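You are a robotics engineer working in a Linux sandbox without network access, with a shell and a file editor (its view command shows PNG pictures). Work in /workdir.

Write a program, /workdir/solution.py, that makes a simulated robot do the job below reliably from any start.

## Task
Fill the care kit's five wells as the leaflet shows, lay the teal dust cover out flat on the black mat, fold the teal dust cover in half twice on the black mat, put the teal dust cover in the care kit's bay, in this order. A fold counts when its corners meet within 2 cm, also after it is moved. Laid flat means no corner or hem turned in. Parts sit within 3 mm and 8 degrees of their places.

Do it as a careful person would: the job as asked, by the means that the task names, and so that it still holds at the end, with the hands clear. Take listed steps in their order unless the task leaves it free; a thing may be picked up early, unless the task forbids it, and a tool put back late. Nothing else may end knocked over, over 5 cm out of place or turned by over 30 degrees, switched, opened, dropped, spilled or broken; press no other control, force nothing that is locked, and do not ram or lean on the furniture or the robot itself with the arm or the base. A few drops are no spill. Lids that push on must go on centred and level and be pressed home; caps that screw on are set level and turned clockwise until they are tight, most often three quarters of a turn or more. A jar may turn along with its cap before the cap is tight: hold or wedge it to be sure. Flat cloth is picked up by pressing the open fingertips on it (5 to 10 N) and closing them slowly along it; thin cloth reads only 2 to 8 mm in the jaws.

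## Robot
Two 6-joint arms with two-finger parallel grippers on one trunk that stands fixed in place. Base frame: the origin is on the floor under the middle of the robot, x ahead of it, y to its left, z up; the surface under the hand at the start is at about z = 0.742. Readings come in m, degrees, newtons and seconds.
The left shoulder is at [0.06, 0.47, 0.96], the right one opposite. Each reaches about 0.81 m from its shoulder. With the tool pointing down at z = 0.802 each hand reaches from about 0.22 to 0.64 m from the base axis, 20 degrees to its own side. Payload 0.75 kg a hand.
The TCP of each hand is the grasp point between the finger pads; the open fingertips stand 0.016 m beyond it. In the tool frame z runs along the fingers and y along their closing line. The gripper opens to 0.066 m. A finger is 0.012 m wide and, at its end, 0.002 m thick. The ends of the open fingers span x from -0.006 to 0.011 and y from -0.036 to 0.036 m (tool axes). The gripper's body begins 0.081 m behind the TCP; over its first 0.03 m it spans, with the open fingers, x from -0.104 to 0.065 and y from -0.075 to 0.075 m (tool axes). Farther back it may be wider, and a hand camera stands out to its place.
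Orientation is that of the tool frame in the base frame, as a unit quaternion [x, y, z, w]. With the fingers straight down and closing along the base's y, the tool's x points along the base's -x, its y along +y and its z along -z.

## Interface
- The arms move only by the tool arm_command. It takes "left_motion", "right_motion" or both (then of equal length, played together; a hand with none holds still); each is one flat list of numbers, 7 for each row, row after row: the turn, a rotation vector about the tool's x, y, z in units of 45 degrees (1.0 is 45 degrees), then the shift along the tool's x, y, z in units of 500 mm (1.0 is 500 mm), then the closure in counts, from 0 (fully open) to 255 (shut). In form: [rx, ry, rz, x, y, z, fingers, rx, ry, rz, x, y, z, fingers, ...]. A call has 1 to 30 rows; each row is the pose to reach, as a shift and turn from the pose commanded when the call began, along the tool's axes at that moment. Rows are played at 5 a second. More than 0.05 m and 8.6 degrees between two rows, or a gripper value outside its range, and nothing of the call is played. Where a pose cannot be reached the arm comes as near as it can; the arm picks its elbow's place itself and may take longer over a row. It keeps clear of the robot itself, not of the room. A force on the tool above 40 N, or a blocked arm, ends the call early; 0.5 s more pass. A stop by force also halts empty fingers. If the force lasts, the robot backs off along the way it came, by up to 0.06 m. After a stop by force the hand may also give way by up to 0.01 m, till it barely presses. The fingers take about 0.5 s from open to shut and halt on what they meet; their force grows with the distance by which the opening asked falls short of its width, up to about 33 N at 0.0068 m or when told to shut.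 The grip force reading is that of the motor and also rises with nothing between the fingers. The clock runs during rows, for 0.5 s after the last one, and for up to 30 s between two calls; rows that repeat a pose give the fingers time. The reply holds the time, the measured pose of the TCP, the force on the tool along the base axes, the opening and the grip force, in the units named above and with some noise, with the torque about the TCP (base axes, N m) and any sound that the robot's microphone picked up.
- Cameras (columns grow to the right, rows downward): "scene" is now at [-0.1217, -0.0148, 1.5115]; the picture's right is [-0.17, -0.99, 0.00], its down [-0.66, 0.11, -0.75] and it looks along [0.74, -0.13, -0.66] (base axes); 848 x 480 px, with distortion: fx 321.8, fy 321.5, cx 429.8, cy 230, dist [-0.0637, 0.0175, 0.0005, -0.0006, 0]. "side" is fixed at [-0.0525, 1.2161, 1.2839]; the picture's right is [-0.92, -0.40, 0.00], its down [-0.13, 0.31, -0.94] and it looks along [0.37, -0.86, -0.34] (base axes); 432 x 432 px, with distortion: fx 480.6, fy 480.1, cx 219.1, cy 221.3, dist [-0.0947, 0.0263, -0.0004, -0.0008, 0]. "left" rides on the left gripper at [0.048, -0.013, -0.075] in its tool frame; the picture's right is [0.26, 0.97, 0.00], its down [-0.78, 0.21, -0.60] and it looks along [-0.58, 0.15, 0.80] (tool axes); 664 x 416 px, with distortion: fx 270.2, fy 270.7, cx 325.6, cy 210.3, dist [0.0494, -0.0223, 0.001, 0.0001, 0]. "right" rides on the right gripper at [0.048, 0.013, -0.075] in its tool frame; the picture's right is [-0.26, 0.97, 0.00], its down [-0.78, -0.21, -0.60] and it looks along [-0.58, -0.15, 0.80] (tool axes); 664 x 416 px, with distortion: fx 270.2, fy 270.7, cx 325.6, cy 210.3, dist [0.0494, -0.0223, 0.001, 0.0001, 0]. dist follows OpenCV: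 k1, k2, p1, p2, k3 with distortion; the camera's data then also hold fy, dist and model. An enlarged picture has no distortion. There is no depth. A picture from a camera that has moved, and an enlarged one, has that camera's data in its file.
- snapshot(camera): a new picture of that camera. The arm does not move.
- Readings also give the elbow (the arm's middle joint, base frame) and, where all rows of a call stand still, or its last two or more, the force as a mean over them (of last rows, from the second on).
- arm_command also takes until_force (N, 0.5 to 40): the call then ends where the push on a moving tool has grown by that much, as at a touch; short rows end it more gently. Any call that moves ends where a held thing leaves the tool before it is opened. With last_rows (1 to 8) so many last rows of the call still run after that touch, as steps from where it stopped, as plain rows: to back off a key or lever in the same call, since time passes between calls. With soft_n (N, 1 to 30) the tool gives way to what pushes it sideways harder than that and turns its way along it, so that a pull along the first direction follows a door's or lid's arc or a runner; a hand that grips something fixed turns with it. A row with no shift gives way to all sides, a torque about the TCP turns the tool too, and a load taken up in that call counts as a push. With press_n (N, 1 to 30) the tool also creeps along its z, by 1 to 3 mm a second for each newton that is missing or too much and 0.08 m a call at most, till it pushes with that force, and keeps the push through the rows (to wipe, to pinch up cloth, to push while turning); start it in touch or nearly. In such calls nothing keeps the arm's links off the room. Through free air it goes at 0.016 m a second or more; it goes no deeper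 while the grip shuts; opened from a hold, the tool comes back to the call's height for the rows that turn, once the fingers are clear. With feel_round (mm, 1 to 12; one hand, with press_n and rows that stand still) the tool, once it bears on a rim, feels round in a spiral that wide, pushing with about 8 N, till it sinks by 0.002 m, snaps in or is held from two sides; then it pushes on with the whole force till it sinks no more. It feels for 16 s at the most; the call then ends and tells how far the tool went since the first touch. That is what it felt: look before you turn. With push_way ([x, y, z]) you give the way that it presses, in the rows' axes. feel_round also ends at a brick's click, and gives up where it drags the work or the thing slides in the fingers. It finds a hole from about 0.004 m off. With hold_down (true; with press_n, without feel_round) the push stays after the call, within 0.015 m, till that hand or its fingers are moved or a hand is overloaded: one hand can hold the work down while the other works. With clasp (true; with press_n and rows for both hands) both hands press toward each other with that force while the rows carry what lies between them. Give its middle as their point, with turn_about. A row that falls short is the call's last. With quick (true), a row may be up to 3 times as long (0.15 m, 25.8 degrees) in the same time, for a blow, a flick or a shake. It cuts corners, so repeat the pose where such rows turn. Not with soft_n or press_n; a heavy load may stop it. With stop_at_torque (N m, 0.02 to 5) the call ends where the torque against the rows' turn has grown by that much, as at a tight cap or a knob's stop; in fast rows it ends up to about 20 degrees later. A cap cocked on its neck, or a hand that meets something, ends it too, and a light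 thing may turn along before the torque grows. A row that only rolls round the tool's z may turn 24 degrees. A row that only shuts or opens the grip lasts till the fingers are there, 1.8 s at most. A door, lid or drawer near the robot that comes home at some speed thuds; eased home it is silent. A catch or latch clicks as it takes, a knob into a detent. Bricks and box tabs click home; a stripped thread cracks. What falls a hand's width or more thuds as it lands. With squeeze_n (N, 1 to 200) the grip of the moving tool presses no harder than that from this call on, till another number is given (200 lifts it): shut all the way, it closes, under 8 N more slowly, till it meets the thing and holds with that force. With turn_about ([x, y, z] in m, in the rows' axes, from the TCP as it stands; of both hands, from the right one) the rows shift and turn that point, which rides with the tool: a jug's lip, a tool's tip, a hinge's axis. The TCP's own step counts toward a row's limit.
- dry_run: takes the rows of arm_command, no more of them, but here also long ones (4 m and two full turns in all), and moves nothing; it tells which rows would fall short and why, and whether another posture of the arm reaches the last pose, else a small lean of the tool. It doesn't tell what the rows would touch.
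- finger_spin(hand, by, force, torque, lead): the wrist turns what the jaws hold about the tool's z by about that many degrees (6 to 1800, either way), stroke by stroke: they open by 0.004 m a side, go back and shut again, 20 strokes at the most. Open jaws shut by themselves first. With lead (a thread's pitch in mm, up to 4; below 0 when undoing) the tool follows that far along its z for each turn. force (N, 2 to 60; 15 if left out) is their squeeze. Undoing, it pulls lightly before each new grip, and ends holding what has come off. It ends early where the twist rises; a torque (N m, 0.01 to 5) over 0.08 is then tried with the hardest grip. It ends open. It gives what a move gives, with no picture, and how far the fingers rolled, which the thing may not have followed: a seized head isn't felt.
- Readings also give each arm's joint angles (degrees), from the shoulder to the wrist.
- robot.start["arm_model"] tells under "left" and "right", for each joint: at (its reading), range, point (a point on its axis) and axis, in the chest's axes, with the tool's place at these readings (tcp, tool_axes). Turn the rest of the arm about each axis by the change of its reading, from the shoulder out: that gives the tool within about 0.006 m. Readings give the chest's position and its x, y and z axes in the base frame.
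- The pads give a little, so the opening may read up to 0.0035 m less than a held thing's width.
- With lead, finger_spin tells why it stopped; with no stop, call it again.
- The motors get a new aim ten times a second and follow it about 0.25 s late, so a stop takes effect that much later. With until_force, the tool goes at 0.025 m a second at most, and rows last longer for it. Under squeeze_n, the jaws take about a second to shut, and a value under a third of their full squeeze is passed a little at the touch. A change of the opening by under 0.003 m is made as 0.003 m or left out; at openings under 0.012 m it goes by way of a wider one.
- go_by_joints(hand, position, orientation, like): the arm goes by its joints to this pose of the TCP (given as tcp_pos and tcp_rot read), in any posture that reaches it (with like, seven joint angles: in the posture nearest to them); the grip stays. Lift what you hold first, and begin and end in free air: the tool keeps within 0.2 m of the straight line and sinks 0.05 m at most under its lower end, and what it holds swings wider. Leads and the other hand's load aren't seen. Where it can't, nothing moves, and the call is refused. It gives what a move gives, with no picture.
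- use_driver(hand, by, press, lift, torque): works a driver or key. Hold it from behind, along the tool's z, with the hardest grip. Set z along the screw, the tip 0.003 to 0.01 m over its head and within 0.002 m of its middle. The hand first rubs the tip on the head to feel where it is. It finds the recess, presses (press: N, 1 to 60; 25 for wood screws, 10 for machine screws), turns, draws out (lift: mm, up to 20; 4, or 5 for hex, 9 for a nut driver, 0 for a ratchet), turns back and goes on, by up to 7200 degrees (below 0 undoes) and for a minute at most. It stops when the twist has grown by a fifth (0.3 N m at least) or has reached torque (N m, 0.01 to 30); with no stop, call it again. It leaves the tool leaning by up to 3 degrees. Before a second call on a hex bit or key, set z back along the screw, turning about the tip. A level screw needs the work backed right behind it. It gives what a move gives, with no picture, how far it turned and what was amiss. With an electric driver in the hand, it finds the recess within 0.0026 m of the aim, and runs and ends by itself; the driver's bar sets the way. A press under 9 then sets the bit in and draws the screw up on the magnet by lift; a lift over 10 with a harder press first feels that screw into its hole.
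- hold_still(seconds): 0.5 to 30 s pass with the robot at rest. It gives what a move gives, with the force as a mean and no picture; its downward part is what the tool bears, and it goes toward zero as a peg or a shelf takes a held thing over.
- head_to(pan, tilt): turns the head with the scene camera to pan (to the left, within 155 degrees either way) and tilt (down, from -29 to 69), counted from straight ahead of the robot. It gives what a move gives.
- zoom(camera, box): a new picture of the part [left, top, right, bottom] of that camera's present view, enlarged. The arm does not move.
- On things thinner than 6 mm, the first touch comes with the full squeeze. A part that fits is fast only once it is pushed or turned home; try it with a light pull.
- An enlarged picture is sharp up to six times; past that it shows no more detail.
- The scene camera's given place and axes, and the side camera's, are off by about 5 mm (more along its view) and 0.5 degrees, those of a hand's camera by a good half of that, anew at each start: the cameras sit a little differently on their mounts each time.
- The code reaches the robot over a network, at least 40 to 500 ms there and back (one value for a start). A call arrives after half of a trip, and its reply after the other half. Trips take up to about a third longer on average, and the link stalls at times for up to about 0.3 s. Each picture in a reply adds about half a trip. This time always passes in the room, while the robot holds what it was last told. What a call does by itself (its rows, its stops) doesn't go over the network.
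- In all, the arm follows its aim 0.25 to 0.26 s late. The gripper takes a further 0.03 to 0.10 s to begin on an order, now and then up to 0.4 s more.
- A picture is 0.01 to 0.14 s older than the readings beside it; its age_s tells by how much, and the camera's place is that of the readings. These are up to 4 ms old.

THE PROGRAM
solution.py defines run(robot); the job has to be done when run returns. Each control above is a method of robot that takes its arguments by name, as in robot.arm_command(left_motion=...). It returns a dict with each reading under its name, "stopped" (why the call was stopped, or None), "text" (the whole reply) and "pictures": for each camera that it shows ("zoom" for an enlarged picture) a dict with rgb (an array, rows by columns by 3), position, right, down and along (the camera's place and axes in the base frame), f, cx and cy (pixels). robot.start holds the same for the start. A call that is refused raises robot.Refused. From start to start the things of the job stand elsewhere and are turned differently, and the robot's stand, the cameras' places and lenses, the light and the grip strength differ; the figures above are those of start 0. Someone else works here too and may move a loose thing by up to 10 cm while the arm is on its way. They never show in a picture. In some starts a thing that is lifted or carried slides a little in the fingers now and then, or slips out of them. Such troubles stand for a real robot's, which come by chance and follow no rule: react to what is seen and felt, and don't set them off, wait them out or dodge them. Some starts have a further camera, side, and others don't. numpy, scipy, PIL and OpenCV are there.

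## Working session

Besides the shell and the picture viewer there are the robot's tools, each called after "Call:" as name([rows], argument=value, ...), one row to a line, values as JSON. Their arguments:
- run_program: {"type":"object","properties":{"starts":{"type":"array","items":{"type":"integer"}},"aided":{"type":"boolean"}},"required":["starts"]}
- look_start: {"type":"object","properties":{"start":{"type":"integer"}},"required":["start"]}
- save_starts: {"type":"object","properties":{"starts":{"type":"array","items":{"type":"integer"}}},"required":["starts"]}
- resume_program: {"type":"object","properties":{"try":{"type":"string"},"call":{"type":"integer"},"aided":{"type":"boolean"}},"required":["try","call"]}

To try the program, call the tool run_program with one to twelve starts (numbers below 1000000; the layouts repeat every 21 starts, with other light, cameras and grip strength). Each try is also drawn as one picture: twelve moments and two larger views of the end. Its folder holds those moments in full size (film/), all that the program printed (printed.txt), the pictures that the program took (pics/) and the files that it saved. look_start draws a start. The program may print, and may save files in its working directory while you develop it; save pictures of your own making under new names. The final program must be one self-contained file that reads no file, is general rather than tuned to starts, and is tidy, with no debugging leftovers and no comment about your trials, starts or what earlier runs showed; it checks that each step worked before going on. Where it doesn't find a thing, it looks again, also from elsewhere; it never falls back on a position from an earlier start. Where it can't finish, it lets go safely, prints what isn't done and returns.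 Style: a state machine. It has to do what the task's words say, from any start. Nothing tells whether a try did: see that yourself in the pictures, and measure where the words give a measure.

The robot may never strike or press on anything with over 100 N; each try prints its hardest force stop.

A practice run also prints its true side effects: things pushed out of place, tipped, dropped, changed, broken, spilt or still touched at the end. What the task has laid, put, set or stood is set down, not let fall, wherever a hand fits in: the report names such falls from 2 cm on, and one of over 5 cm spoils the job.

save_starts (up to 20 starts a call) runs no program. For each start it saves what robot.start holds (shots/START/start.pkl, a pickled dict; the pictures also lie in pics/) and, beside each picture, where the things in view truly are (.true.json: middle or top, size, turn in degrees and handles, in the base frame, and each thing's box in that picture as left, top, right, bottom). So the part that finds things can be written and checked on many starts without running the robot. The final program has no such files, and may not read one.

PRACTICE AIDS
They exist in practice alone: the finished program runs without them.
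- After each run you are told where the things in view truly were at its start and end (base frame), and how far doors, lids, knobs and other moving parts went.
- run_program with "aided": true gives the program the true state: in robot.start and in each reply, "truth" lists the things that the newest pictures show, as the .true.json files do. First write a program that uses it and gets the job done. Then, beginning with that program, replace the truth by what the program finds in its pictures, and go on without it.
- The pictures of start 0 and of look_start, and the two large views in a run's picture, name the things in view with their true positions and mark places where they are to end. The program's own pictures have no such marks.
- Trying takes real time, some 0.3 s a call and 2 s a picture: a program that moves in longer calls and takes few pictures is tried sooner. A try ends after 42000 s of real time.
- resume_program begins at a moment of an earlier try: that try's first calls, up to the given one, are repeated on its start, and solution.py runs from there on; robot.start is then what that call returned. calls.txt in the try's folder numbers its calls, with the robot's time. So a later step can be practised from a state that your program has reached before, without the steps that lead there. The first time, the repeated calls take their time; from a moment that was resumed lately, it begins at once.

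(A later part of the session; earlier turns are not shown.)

View /workdir/pics/a.png

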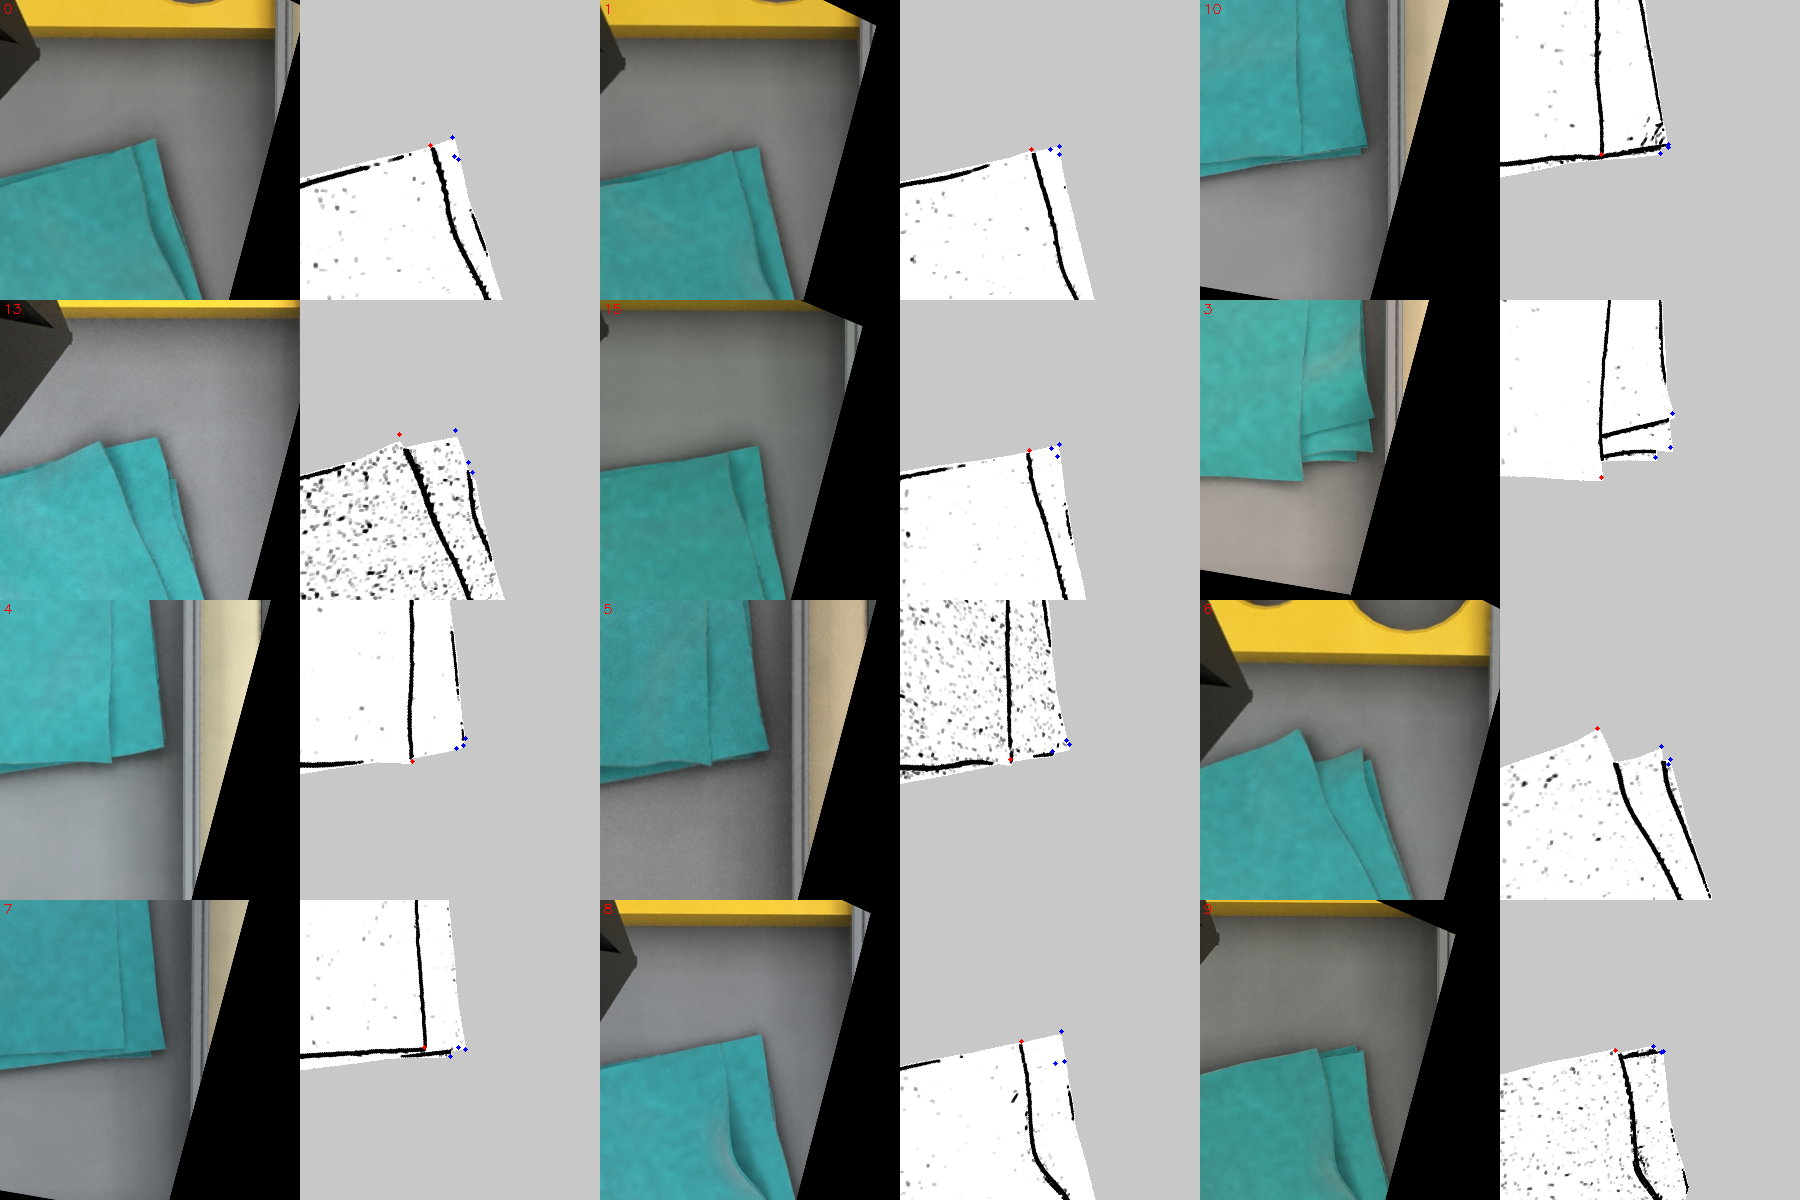

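```bash
cd /workdir/dev; cat p8a_items.py p8b_spread.py
```

```text
# ---------------------------------------------------------------- the job

STRIP_TURN = 12.0  # the strip lies so far off the y axis that both hands reach its middle
CREASE_AT, PACKET_FROM = np.array([0.48, 0.1]), np.array([0.275, -0.025])
INSET, CREASE_INSET, HEM_INSET, HEM_TILT, BARING = 0.026, 0.015, 0.0045, 34, 0.0068
HEM_PRESS, HEM_LEAD = 8.0, 0.0026
HEM_OPENING, SPINE_OPENING, FOUR_LAYERS, BAY_LEAN = 0.046, 0.046, 0.0024, 20
STAGGER, DRAW_INSET, DRAW_APART, DRAW_OPENING = -0.0035, 0.055, 0.11, 0.03
BEFORE_TABLE, REGRIP = 0.2, 5.0
BAY_Z = FLOOR_Z + 0.004
# Laying down cloth that hangs: the share of the way, and the hands' height as a share of its length.
DRAPE = (0.0, 0.72), (0.2, 0.68), (0.4, 0.54), (0.62, 0.33), (0.8, 0.14), (0.92, 0.065), (1.0, 0.045)
# Trailing the packet into the bay: places to the left of the bay's middle, and the hand's heights there.
INTO_BAY = (-0.096, -0.092, -0.08, -0.04, 0.17, 0.3), (0.016, 0.04, 0.056, 0.075, 0.075, 0.035)
SPINE_IN_BAY, TRAIL = np.array([-0.01, -0.096]), 0.18


class Job:
    def __init__(self, robot):
        self.rig = Rig(robot)
        self.mat = None
        self.blocks = []
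        self.holder = None
        self.lays = self.rounds = 0
        self.span = None
        self.cloth = None
        self.missed, self.barred = [], []
        self.kit, self.leaflet, self.heap_block = None, [], []
        self.places, self.packed, self.tries = {}, set(), collections.Counter()
        self.number = self.move = self.load = self.direction = None
        self.far = self.tail = self.spine = None
        self.ironed = False

    def rest_pose(self, name):
        arm = self.rig[name]
        bearing = SIDE[name] * 30
        return at(arm.shoulder[:2] + 0.28 * way(bearing), 1.06), attitude(bearing)

    def survey(self):
        rig = self.rig
        for name in HANDS:
            rig.jump(name, rig[name].posture(*self.rest_pose(name)))
        for pan, tilt in ((0, 48), (-15, 44), (15, 44), (0, 56)):
            rig.turn_head(pan, tilt)
            mat = find_mat(rig.look("scene"))
            if mat is None:
                continue
            camera = rig.enlarge(at(mat.outline(0.04), MAT_Z))
            fitted = fit_head(camera, mat)
            if fitted is not None:
                true, self.mat = fitted
                rig.head_turn, rig.head_shift = camera.axes.T @ true.axes, (true.pos - camera.pos) @ camera.axes
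                rig.head = rig.head.placed(true.axes, true.pos)
                return "calibrate"
        raise Trouble("the black mat is not in sight")

    def calibrate(self):
        rig = self.rig
        for name in HANDS:
            arm, cameras = rig[name], []
            for attempt in range(3):
                for q, _ in lookouts(arm, self.mat, 10 if attempt == 0 else 6, attempt):
                    rig.jump(name, q)
                    cameras.append(rig.look(name))
                misfit = fit_arm(arm, self.mat, cameras)
                if misfit < 0.5:
                    break
            else:
                raise Trouble(f"the {name} arm could not be calibrated")
            print(f"{name} arm calibrated to {misfit:.2f} px")
            rig.jump(name, arm.posture(*self.rest_pose(name)))
        return "next_item"

    def resting(self, names):
        """The rest poses of those of these hands that are elsewhere."""
        return {name: self.rest_pose(name) for name in names if length(self.rig[name].pose[0] - self.rest_pose(name)[0]) > 0.04}

    def park(self, names=HANDS):
        if self.resting(names):
            travel(self.rig, self.resting(names), self.blocks)

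    # ------------------------------------------------------------ filling the wells

    def on_table(self, point):
        x, y = self.mat.local(point)
        return -0.24 < x < 0.42 and abs(y) < 0.7 and all(block.aside(np.asarray(point)) > 0 for block in self.leaflet)

    def base_at(self, point):
        """The height of what would bear a thing here; None off the table."""
        if not self.on_table(point):
            return None
        if self.kit.block.aside(point) < 0:
            return FLOOR_Z if (point[:2] - self.kit.centre) @ self.kit.axes[0] > 0.035 else WELL_Z + 0.002
        return MAT_Z if (abs(self.mat.local(point)) < MAT_HALF).all() else TABLE_Z

    def around(self, number):
        """All that stands on the table, but for this item and the case."""
        return self.leaflet + self.heap_block + [block_of(ITEMS[k], place) for k, place in self.places.items() if k != number]

    def screens(self, kit):
        return [hull_points(ITEMS[k], kit.seat(k), WELL_Z - FLOOR_Z + 0.004) for k in self.packed]

    def see_half(self, side):
        corners = self.mat.place([[x, side * y] for x in (-0.24, 0.27) for y in (-0.1, 0.66)])
        return self.rig.enlarge(np.vstack([at(corners, TABLE_Z), at(corners, TABLE_Z + 0.08)]))

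    def see_kit(self):
        """Finds the case; returns the picture that shows it."""
        for side in (-1, 1, -1):
            camera = self.see_half(side)
            for guess in filter(None, (find_kit(camera, self.on_table), self.kit)):
                kit, shares = fit_kit(camera, guess, self.screens(guess))
                if shares.sum() > 1.2:
                    self.kit = kit
                    hook("kit", self, camera, shares)
                    return camera
        raise Trouble("the care kit is not in sight")

    def seated(self, camera, number):
        item, seat = ITEMS[number], self.kit.seat(number)
        sighting = sight_near(camera, item, seat, 0.0)
        if sighting is None:
            return False
        place, share = fit_place(item, [sighting], seat, np.diag([0.0007, 0.0007, 0.01]))
        hook("seated", self, number, place.foot - seat.foot, share)
        shift = place.foot - seat.foot
        return share > (0.2 if number in self.packed else 0.3) and length(shift[:2]) < 0.005 and -0.014 < shift[2] < 0.007

    def see_table(self):
        """Finds the leaflet, the case, the containers and the heap of the dust cover."""
        self.leaflet = self.leaflet or find_leaflet(self.rig.head, self.mat)
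        cameras = [self.see_kit()]
        self.packed = {k for k in range(len(ITEMS)) if self.seated(cameras[0], k)}
        self.places = {k: self.kit.seat(k) for k in self.packed}
        if len(self.packed) < len(ITEMS):
            cameras.append(self.see_half(1))
            hook("left", self, cameras[1])
            self.see_items(cameras)
            heaps = [find_cloth(camera) for camera in cameras]
            self.heap_block = [Heap(heap) for heap in heaps if heap is not None]
        else:
            self.heap_block = []
        self.blocks = self.around(None) + [self.kit.block]

    def see_items(self, cameras):
        for k in set(range(len(ITEMS))) - set(self.places):
            fits = [fit for fit in (find_item(camera, ITEMS[k], self.base_at) for camera in cameras) if fit]
            if fits:
                self.places[k] = max(fits, key=lambda fit: fit[0])[1]
                hook("found", self, k, fits)

    def next_item(self):
        self.park()
        self.see_table()
        waiting = [k for k in range(len(ITEMS)) if k not in self.packed and self.tries[k] < 7]
        if not waiting:
            self.heap_block = []
            self.blocks = self.around(None) + [self.kit.block]
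            return "inspect"
        self.number = waiting[0]
        self.tries[self.number] += 1
        return "plan_item" if self.number in self.places else "search"

    def search(self):
        """Looks for a container with the hand cameras, from above."""
        rig, (x, y) = self.rig, self.mat.centre
        for name, spot in (("left", (x - 0.1, y + 0.45)), ("left", (x + 0.05, y + 0.3)), ("left", (x, max(y, 0.0))),
                           ("right", (x, min(y, 0.0))), ("right", (x - 0.05, y - 0.4))):
            goal = leaned(rig[name], at(spot, 0.98), attitude(rig[name].bearing(spot), -10))
            travel(rig, {name: goal, **self.resting([OTHER[name]])}, self.blocks, FULL_OPENING)
            self.see_items([rig.look(name)])
            if self.number in self.places:
                return "plan_item"
        self.tries[self.number] += 3
        raise Trouble(f"the {ITEMS[self.number].name} is not in sight")

    def free_spots(self, item, blocks, cost):
        """Level places with room round them, the cheapest first."""
        spots = Grid(self.mat.centre - [0.17, 0.25], self.mat.centre + [0.14, 0.58], 0.02).xy.reshape(-1, 2)
        room = np.min([block.aside(spots) for block in blocks], 0) - item.radius
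        edge = abs((abs(self.mat.local(spots)) - MAT_HALF).max(1)) - item.radius
        costs = np.where((room > 0.025) & (edge > 0.006), cost(spots) + 40 * np.maximum(0.07 - room, 0), np.inf)
        return [at(spots[k], self.base_at(spots[k])) for k in np.argsort(costs)[:24] if costs[k] < np.inf]

    def moves(self):
        """Ways to get the container into its well or nearer to that, the most direct first."""
        item, place, seat = ITEMS[self.number], self.places[self.number], self.kit.seat(self.number)
        arms, others = list(self.rig.arms.values()), self.around(self.number)
        blocks = others + [self.kit.block] * bool(self.kit.block.aside(middle_of(item, place)) > 0)

        def stretch(spots):
            return sum(40 * np.maximum(length(spots - arm.shoulder[:2]) - 0.55, 0) for arm in arms) + 8 * abs(spots[:, 0] - 0.38)

        if stands(place):
            yield plan_move(arms, item, place, seat, others, True)
        for spot in self.free_spots(item, others + [self.kit.block], stretch):
            move = length(spot - place.foot) > 0.03 and plan_move(arms, item, place, Place(spot, UP), blocks)
            if move and plan_move(arms, item, move.goal, seat, others, True):
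                yield move
        near = self.free_spots(item, others + [self.kit.block],
                               lambda spots: 10 * length(spots - [0.38, np.clip(place.foot[1], -0.35, 0.45)]))[::3]
        for spot in near:
            yield plan_move(arms, item, place, Place(spot, UP), blocks)
        for spot, arm in itertools.product(near, arms):
            yield plan_move([arm], item, place, lying(item, spot, arm.bearing(spot) + 180, spot[2]), blocks)

    def plan_item(self):
        moves = (move for move in self.moves() if move and (move.packs or not any(
            move.name == barred.name and length(move.goal.foot - barred.goal.foot) < 0.08 for barred in self.barred)))
        self.move = next(moves, None)
        if self.move is None:
            self.tries[self.number] += 3
            raise Trouble(f"no hand can take the {ITEMS[self.number].name} where it is")
        hook("plan", self)
        return "grasp"

    def grasp(self):
        """Looks at the container again from just above, and takes it."""
        rig, move, item, place = self.rig, self.move, ITEMS[self.number], self.places[self.number]
        name, arm, opening = move.name, rig[move.name], clear_opening(item)
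        upright_on_base = place.axis[2] > 0.999 and self.kit.block.aside(place.foot) > 0
        sightings = [] if upright_on_base else [sight_near(rig.enlarge(hull_points(item, place), 12), item, place, 0.01)]
        above = block_of(item, place).top + (0.015 if upright_on_base else 0.06)
        hover = lifted(arm, grip_pose(place, move.take, move.height, move.depth), above)
        self.blocks = self.around(None) + [self.kit.block]
        travel(rig, {name: hover, **self.resting([OTHER[name]])}, self.blocks, opening, 0.87)
        camera = rig.look(name)
        sightings.append(sight_near(camera, item, place, 0.01 if upright_on_base else 0.05))
        if None in sightings:
            raise Trouble(f"the {item.name} is no longer where it was")
        if upright_on_base:
            seen, share = fit_place(item, sightings, place, 0.01 * np.eye(3)[:2])
        else:
            seen, share = fit_place(item, sightings, place, 0.02 * np.eye(3), 15 * np.eye(3))
        hook("grasp", self, camera, place, seen, share)
        if share < 0.3:
            raise Trouble(f"the {item.name} does not stand as it did")
        self.places[self.number] = seen
        if length(middle_of(item, seen) - middle_of(item, place)) > 0.01 or seen.axis @ place.axis < 0.985:
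            self.tries[self.number] += 1
            return "plan_item" if self.tries[self.number] < 7 else "next_item"
        pose = grip_pose(seen, swing_onto(place.axis, seen.axis) @ move.take, move.height, move.depth)
        if not rig.move({name: [pose]}, 0.08):
            raise Trouble(f"the hand was stopped at the {item.name}")
        rig.settle({name: pose}, 0.0012, 2)
        for _ in range(2):
            if rig.jaws([name], 0.0, squeeze_n=SQUEEZE):
                break
        if not grips(arm, item):
            self.release(opening)
            raise Slip(f"the fingers missed the {item.name}")
        camera = rig.look(name)
        sighting = sight_near(camera, item, seen, 0.005)
        if upright_on_base and sighting is not None:
            seen = fit_place(item, [sighting], seen, 0.0004 * np.eye(3)[:2])[0]
        self.load = Load(arm, item, seen, camera)
        hook("held", self, camera)
        return "deliver"

    def bring(self, place, axes):
        """Carries the load to this place in the air."""
        load, name = self.load, self.move.name
        goal = load.pose_for(place, axes)
        goal = leaned(load.arm, goal[0] + goal[1] @ TIP, goal[1], 0.587)
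        lowest = load.arm.tip[2] + 0.025
        postures = route(self.rig, {name: goal}, self.around(self.number) + [self.kit.block],
                         lowest + np.arange(0, 0.17, 0.02), load.points)
        carry_along(self.rig, postures)
        if not load.held():
            raise Slip(f"the {load.item.name} has slipped")
        self.rig.arrive(postures)

    def deliver(self):
        """Carries the container to just above its goal, and looks how it sits in the hand."""
        move, load = self.move, self.load
        goal = self.kit.seat(self.number, WELL_Z + 0.032) if move.packs else Place(move.goal.foot + 0.02 * UP, move.goal.axis)
        self.bring(goal, move.put)
        camera = self.rig.look(move.name)
        hook("over", self, camera)
        load.review(camera)
        if not move.packs:
            return "set_down"
        grown = load.item._replace(radius=load.item.radius + 0.0015)
        kit, shares = fit_kit(camera, self.kit, self.screens(self.kit) + [hull_points(grown, load.place, -0.002)])
        hook("wells", self, kit, shares)
        if shares[self.number] > 0.4 or shares.sum() > 0.8:
            self.kit = kit
            return "insert"
        self.tries[self.number] += 1
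        self.bring(Place(self.places[self.number].foot + 0.02 * UP, UP), move.take)
        self.move = move._replace(goal=self.places[self.number], put=move.take, packs=False)
        return "set_down"

    def lower(self, place, rows):
        """Takes the load on to a place just below; returns by how much it stays above it."""
        rig, name = self.rig, self.move.name
        rig.send({name: rig.creep(name, self.load.pose_for(place, self.move.put), rows)})
        hook("lowered", self, place)
        if not self.load.held():
            raise Slip(f"the {self.load.item.name} has slipped")
        return self.load.place.foot[2] - place.foot[2]

    def release(self, opening):
        name, self.load = self.move.name, None
        self.rig.move({name: [self.rig[name].pose]}, opening=opening, squeeze_n=200)

    def set_down(self):
        goal = self.move.goal
        self.lower(Place(goal.foot + 0.006 * UP, goal.axis), 2)
        for depth in (0.002, 0.005):
            if self.lower(Place(goal.foot - depth * UP, goal.axis), 2) > 0.0015:
                break
        seen = self.load.place
        self.places[self.number] = Place(at(seen.foot, goal.foot[2]), goal.axis)
        self.release(clear_opening(ITEMS[self.number]))
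        return "plan_item" if stands(goal) and self.tries[self.number] == 1 else "next_item"

    def feel_for_well(self):
        """Lets the foot of the load circle on the rim till it sinks; True if it has."""
        rig, load, name = self.rig, self.load, self.move.name
        rig.move({name: [load.arm.pose]})
        rig.send({name: [np.r_[load.arm.aim, load.arm.grip]] * 3}, press_n=9, feel_round=4, push_way=(-load.axis).tolist())
        load.arm.aim, load.arm.adrift = load.arm.q - load.arm.play(load.arm.q)[0], True
        hook("felt", self)
        return not load.review(rig.look(name)) and load.place.foot[2] < WELL_Z - 0.003

    def insert(self):
        """Lowers the container into its well, feeling for it if it meets the rim, and presses it home."""
        rig, number, load, name = self.rig, self.number, self.load, self.move.name
        for height, rows in ((0.015, 3), (0.007, 2)):
            self.lower(self.kit.seat(number, WELL_Z + height), rows)
        rig.settle({name: load.pose_for(self.kit.seat(number, WELL_Z + 0.005), self.move.put)}, 0.0008, 2)
        blocked = any(self.lower(self.kit.seat(number, WELL_Z - depth), 2) > 0.0027 for depth in (0.0, 0.0035, 0.008))
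        if not blocked or self.feel_for_well():
            for depth in (0.002, 0.005):
                if self.lower(Place(at(load.place.foot, FLOOR_Z - depth), UP), 3) > 0.002:
                    break
            camera = rig.look(name)
            hook("home", self, camera)
            if not load.review(camera) and load.place.foot[2] < FLOOR_Z + 0.012:
                self.places[number] = self.kit.seat(number)
                self.packed.add(number)
                self.release(clear_opening(load.item, True))
                self.blocks = self.around(None) + [self.kit.block]
                return "next_item"
        self.tries[number] += 1
        if self.tries[number] >= 7:
            raise Trouble(f"the {load.item.name} does not go into its well")
        return "deliver"

    def recover_item(self):
        """Puts back what the hand still holds, and starts on the container afresh."""
        if self.load is not None and self.load.held():
            place = self.places[self.number]
            self.barred.append(self.move)
            self.bring(Place(place.foot + 0.02 * UP, place.axis), self.move.take)
            self.move = self.move._replace(goal=place, put=self.move.take, packs=False)
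            self.set_down()
        elif self.load is not None:
            self.release(clear_opening(self.load.item))
            self.rig.wait(2.0)
        return "next_item"

    # ------------------------------------------------------------ spreading the cloth

    def see_cloth(self, tag):
        for grow in ((0.04, 0.08), (0.2, 0.45)):
            camera = self.rig.enlarge(at(self.mat.place((MAT_HALF + grow) * [[-1, -1], [1, -1], [1, 1], [-1, 1]]), MAT_Z))
            self.cloth = find_cloth(camera)
            hook("see", self, camera, tag)
            if self.cloth is not None and (self.holder or not self.cloth.cut_off):
                break
        if self.cloth is None:
            raise Trouble("the dust cover is not in sight")
        return self.cloth

    def lies_flat(self, cloth, slack):
        """True if the silhouette is the whole rectangle, on the mat and with corners no blunter than the slack."""
        if cloth.area < 0.985 * CLOTH.prod():
            return False
        corners, tips = cloth.hem_corners(), cloth.corners()
        sides = length(corners - np.roll(corners, -1, 0)) - np.tile(CLOTH, 2)
        blunt = ((corners - tips) * unit(corners - cloth.centre)).sum(1)
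        print("flat?", round(cloth.area / CLOTH.prod(), 3), sides.round(3), blunt.round(3), abs(self.mat.local(tips)).max(0).round(3))
        return sides.min() > -0.025 and blunt.max() < slack and (abs(self.mat.local(tips)) < MAT_HALF).all()

    def inspect(self):
        self.holder = None
        self.park()
        cloth = self.see_cloth("inspect")
        if self.lies_flat(cloth, 0.0115 if self.ironed else 0.022):
            return "fold_once" if self.ironed else "smooth"
        self.ironed = False
        self.rounds += 1
        hems = cloth.long_hems()
        print("hems", [round(hem[0], 2) for hem in hems])
        for doubt, *tips in hems:
            pinches = doubt < min(1.5, hems[0][0] + 0.12) and self.lays < 5 and self.plan_pair(cloth, tips)
            if pinches:
                self.lays += 1
                if not self.take(pinches):
                    return "inspect"
                self.span = HEM_SPAN
                return "lay_out"
        self.lays = 0
        return "pick_up"

    def plan_pair(self, cloth, tips):
        """Pinches for the left and the right hand at these two tips, or None."""
        pinches = {}
        for name, tip, other in zip(HANDS, tips, tips[::-1]):
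            pinches[name] = plan_tip_pinch(self.rig[name], cloth, tip, self.blocks, other.point)
        if None in pinches.values():
            return None
        gap = between_hands(*(plan.pose() for plan in pinches.values()))
        return pinches if gap > 0.02 else None

    def take(self, pinches, tries=1):
        """Pinches the cloth; unless every hand gets hold of it, they all put it down again."""
        if len(pinch(self.rig, pinches, self.blocks, tries)) == len(pinches):
            self.missed = []
            return True
        print("a pinch missed the dust cover")
        self.missed += [plan.point for plan in pinches.values()]
        self.put_down(pinches)
        return False

    def put_down(self, names):
        rig = self.rig
        held = [name for name in names if holds(rig[name])]
        if held:
            rig.move({name: [leaned(rig[name], at(rig[name].tip, MAT_Z + 0.012), rig[name].pose[1], 0.585)] for name in held}, 0.1)
        let_go(rig, dict.fromkeys(names, np.zeros(2)))

    def pick_up(self):
        """Takes the tip that looks most like a corner."""
        cloth, options = self.cloth, []
        for tip, name in itertools.product(cloth.tips, HANDS):
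            plan = plan_tip_pinch(self.rig[name], cloth, tip, self.blocks)
            if plan:
                missed = sum(length(point - plan.point) < 0.03 for point in self.missed)
                options.append((max(tip.angle, 100) / 20 + 10 * tip.clutter + 0.3 * plan.cost + missed, name, plan))
        if not options:
            raise Trouble("no hand can pinch the dust cover where it lies")
        _, name, plan = min(options, key=lambda option: option[0])
        if not self.take({name: plan}):
            return "inspect"
        self.holder = name
        return "trail"

    def trail(self):
        """Lets the cloth hang from one hand and trails it over the mat: what hung lowest is a corner."""
        rig, name = self.rig, self.holder
        arm, side, middle = rig[name], SIDE[name], self.mat.centre
        spot, direction = np.array([middle[0] - 0.1, np.clip(-0.11 * side, middle[1] - 0.17, middle[1] + 0.17)]), way(72 * side)
        azimuth, tip = azimuth_of(arm.pose[1]), arm.tip
        place = arm.shoulder[:2] + way(arm.bearing(tip)) * np.clip(length(tip[:2] - arm.shoulder[:2]), 0.36, 0.66)
        carry(rig, {name: [upright(arm, at((tip[:2] + place) / 2, max(tip[2], 0.88)), azimuth), upright(arm, at(place, 1.03), azimuth),
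                           upright(arm, at((place + spot) / 2, 1.16), azimuth), upright(arm, at(spot, 1.27), arm.bearing(spot))]}, 0.18)
        rig.wait(1.0)
        carry(rig, {name: [upright(arm, at(spot + direction * out, z), arm.bearing(spot))
                           for out, z in ((0.1, 1.2), (0.22, 1.09), (0.33, 0.99), (0.44, 0.95))]})
        self.direction = direction
        return "take_tail"

    def tail_of(self, cloth):
        tip = min(cloth.tips, key=lambda tip: tip.point @ self.direction)
        outermost = cloth.points[np.argmin(cloth.points @ self.direction)]
        return tip if (tip.point - outermost) @ self.direction < 0.015 else cloth.tip_at(outermost)

    def take_tail(self):
        """The other hand takes the end that trailed last; if it cannot, that end is to be picked up afresh."""
        rig, other = self.rig, OTHER[self.holder]
        for _ in range(3):
            cloth = self.see_cloth("tail")
            tail = self.tail_of(cloth)
            print("tail", tail, "reach", length(at(tail.point, MAT_Z) - rig[self.holder].tip))
            plan = plan_tip_pinch(rig[other], cloth, tail, self.blocks, rig[self.holder].tip)
            if plan is None or between_hands(plan.pose(), rig[self.holder].pose) < 0.03:
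                break
            if pinch(rig, {other: plan}, self.blocks):
                self.span = DIAGONAL_SPAN
                return "lay_out"
            let_go(rig, {other: -self.direction})
            self.park([other])
        self.heap(tail.point + 0.28 * self.direction)
        return "inspect"

    def heap(self, place):
        """Sets what the holding hand has down on the mat."""
        name, self.holder = self.holder, None
        arm = self.rig[name]
        place = self.mat.place(np.clip(self.mat.local(place), [0.1, 0.17] - MAT_HALF, MAT_HALF - [0.1, 0.13]))
        carry(self.rig, {name: [upright(arm, at(place, MAT_Z + 0.04), azimuth_of(arm.pose[1]))]}, 0.16)
        let_go(self.rig, {name: np.zeros(2)}, 0.04)

    def carry_pair(self, steps, speed=0.13):
        """Both hands, pointing toward each other, through steps of (x, y, z, distance between them, dip)."""
        carry(self.rig, {name: [pointing_in(self.rig[name], [x, y + SIDE[name] * apart / 2, z], dip, -90)
                                for x, y, z, apart, dip in steps] for name in HANDS}, speed)

    def lay_out(self):
        """Draws the cloth taut between the hands, lets it down before the table, and trails it over the edge onto the mat.

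        Held by a long hem, it lands flat; held by opposite corners, it lands with a long hem on top.
        """
        rig, (x, y) = self.rig, self.mat.centre + [np.interp(self.mat.centre[1], [-0.18, -0.1], [-0.012, 0]), self.span / 2 - 0.206]
        left, right = (rig[name].tip for name in HANDS)
        middle, apart = (left + right) / 2, min(length(left - right), self.span - 0.01)
        self.carry_pair([(middle[0] / 2 + 0.19, (middle[1] + y) / 2, 0.99, apart, 75), (x - 0.13, y, 1.1, apart, 65),
                         (x - 0.21, y, 1.1, apart, 62)])
        while apart < self.span:
            apart = min(apart + 0.02, self.span)
            self.carry_pair([(x - 0.21, y, 1.1, apart, 62)], 0.05)
            reached = length(rig["left"].tip - rig["right"].tip)
            print("   stretch", round(apart, 3), round(reached, 4), rig["left"].force, rig["right"].force)
            if reached < apart - 0.006:
                apart = reached - 0.005
                break
        self.carry_pair([(x - 0.275, y, 1.08, apart, 62), (x - 0.275, y, 1.01, apart, 62)])
        hook("hung", self)
        short = 0.0 if self.span == HEM_SPAN else 0.04
        self.carry_pair([(x + ahead - short * share, y, z, apart, dip) for ahead, z, dip, share in (
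            (-0.18, 0.95, 60, 0.15), (-0.08, 0.865, 60, 0.4), (0.02, 0.8, 60, 0.7), (0.07, 0.77, 58, 0.9),
            (0.097, 0.757, 58, 1), (0.106, 0.752, 58, 1))], 0.11)
        hook("laid", self)
        draw_out(rig, HANDS)
        return "inspect"

    def smooth(self):
        """Strokes out the four corners, which curl where they were pinched."""
        corners, self.ironed = self.cloth.hem_corners(), True
        for pair in (corners[1:3], corners[[0, 3]]):
            iron(self.rig, {name: plan_stroke(self.rig, name, corner, unit(np.sign(corner - self.cloth.centre) * [1.2, 1.0]),
                                              0.052, 1, self.blocks) for name, corner in zip(HANDS, pair)}, self.blocks)
        return "inspect"
```

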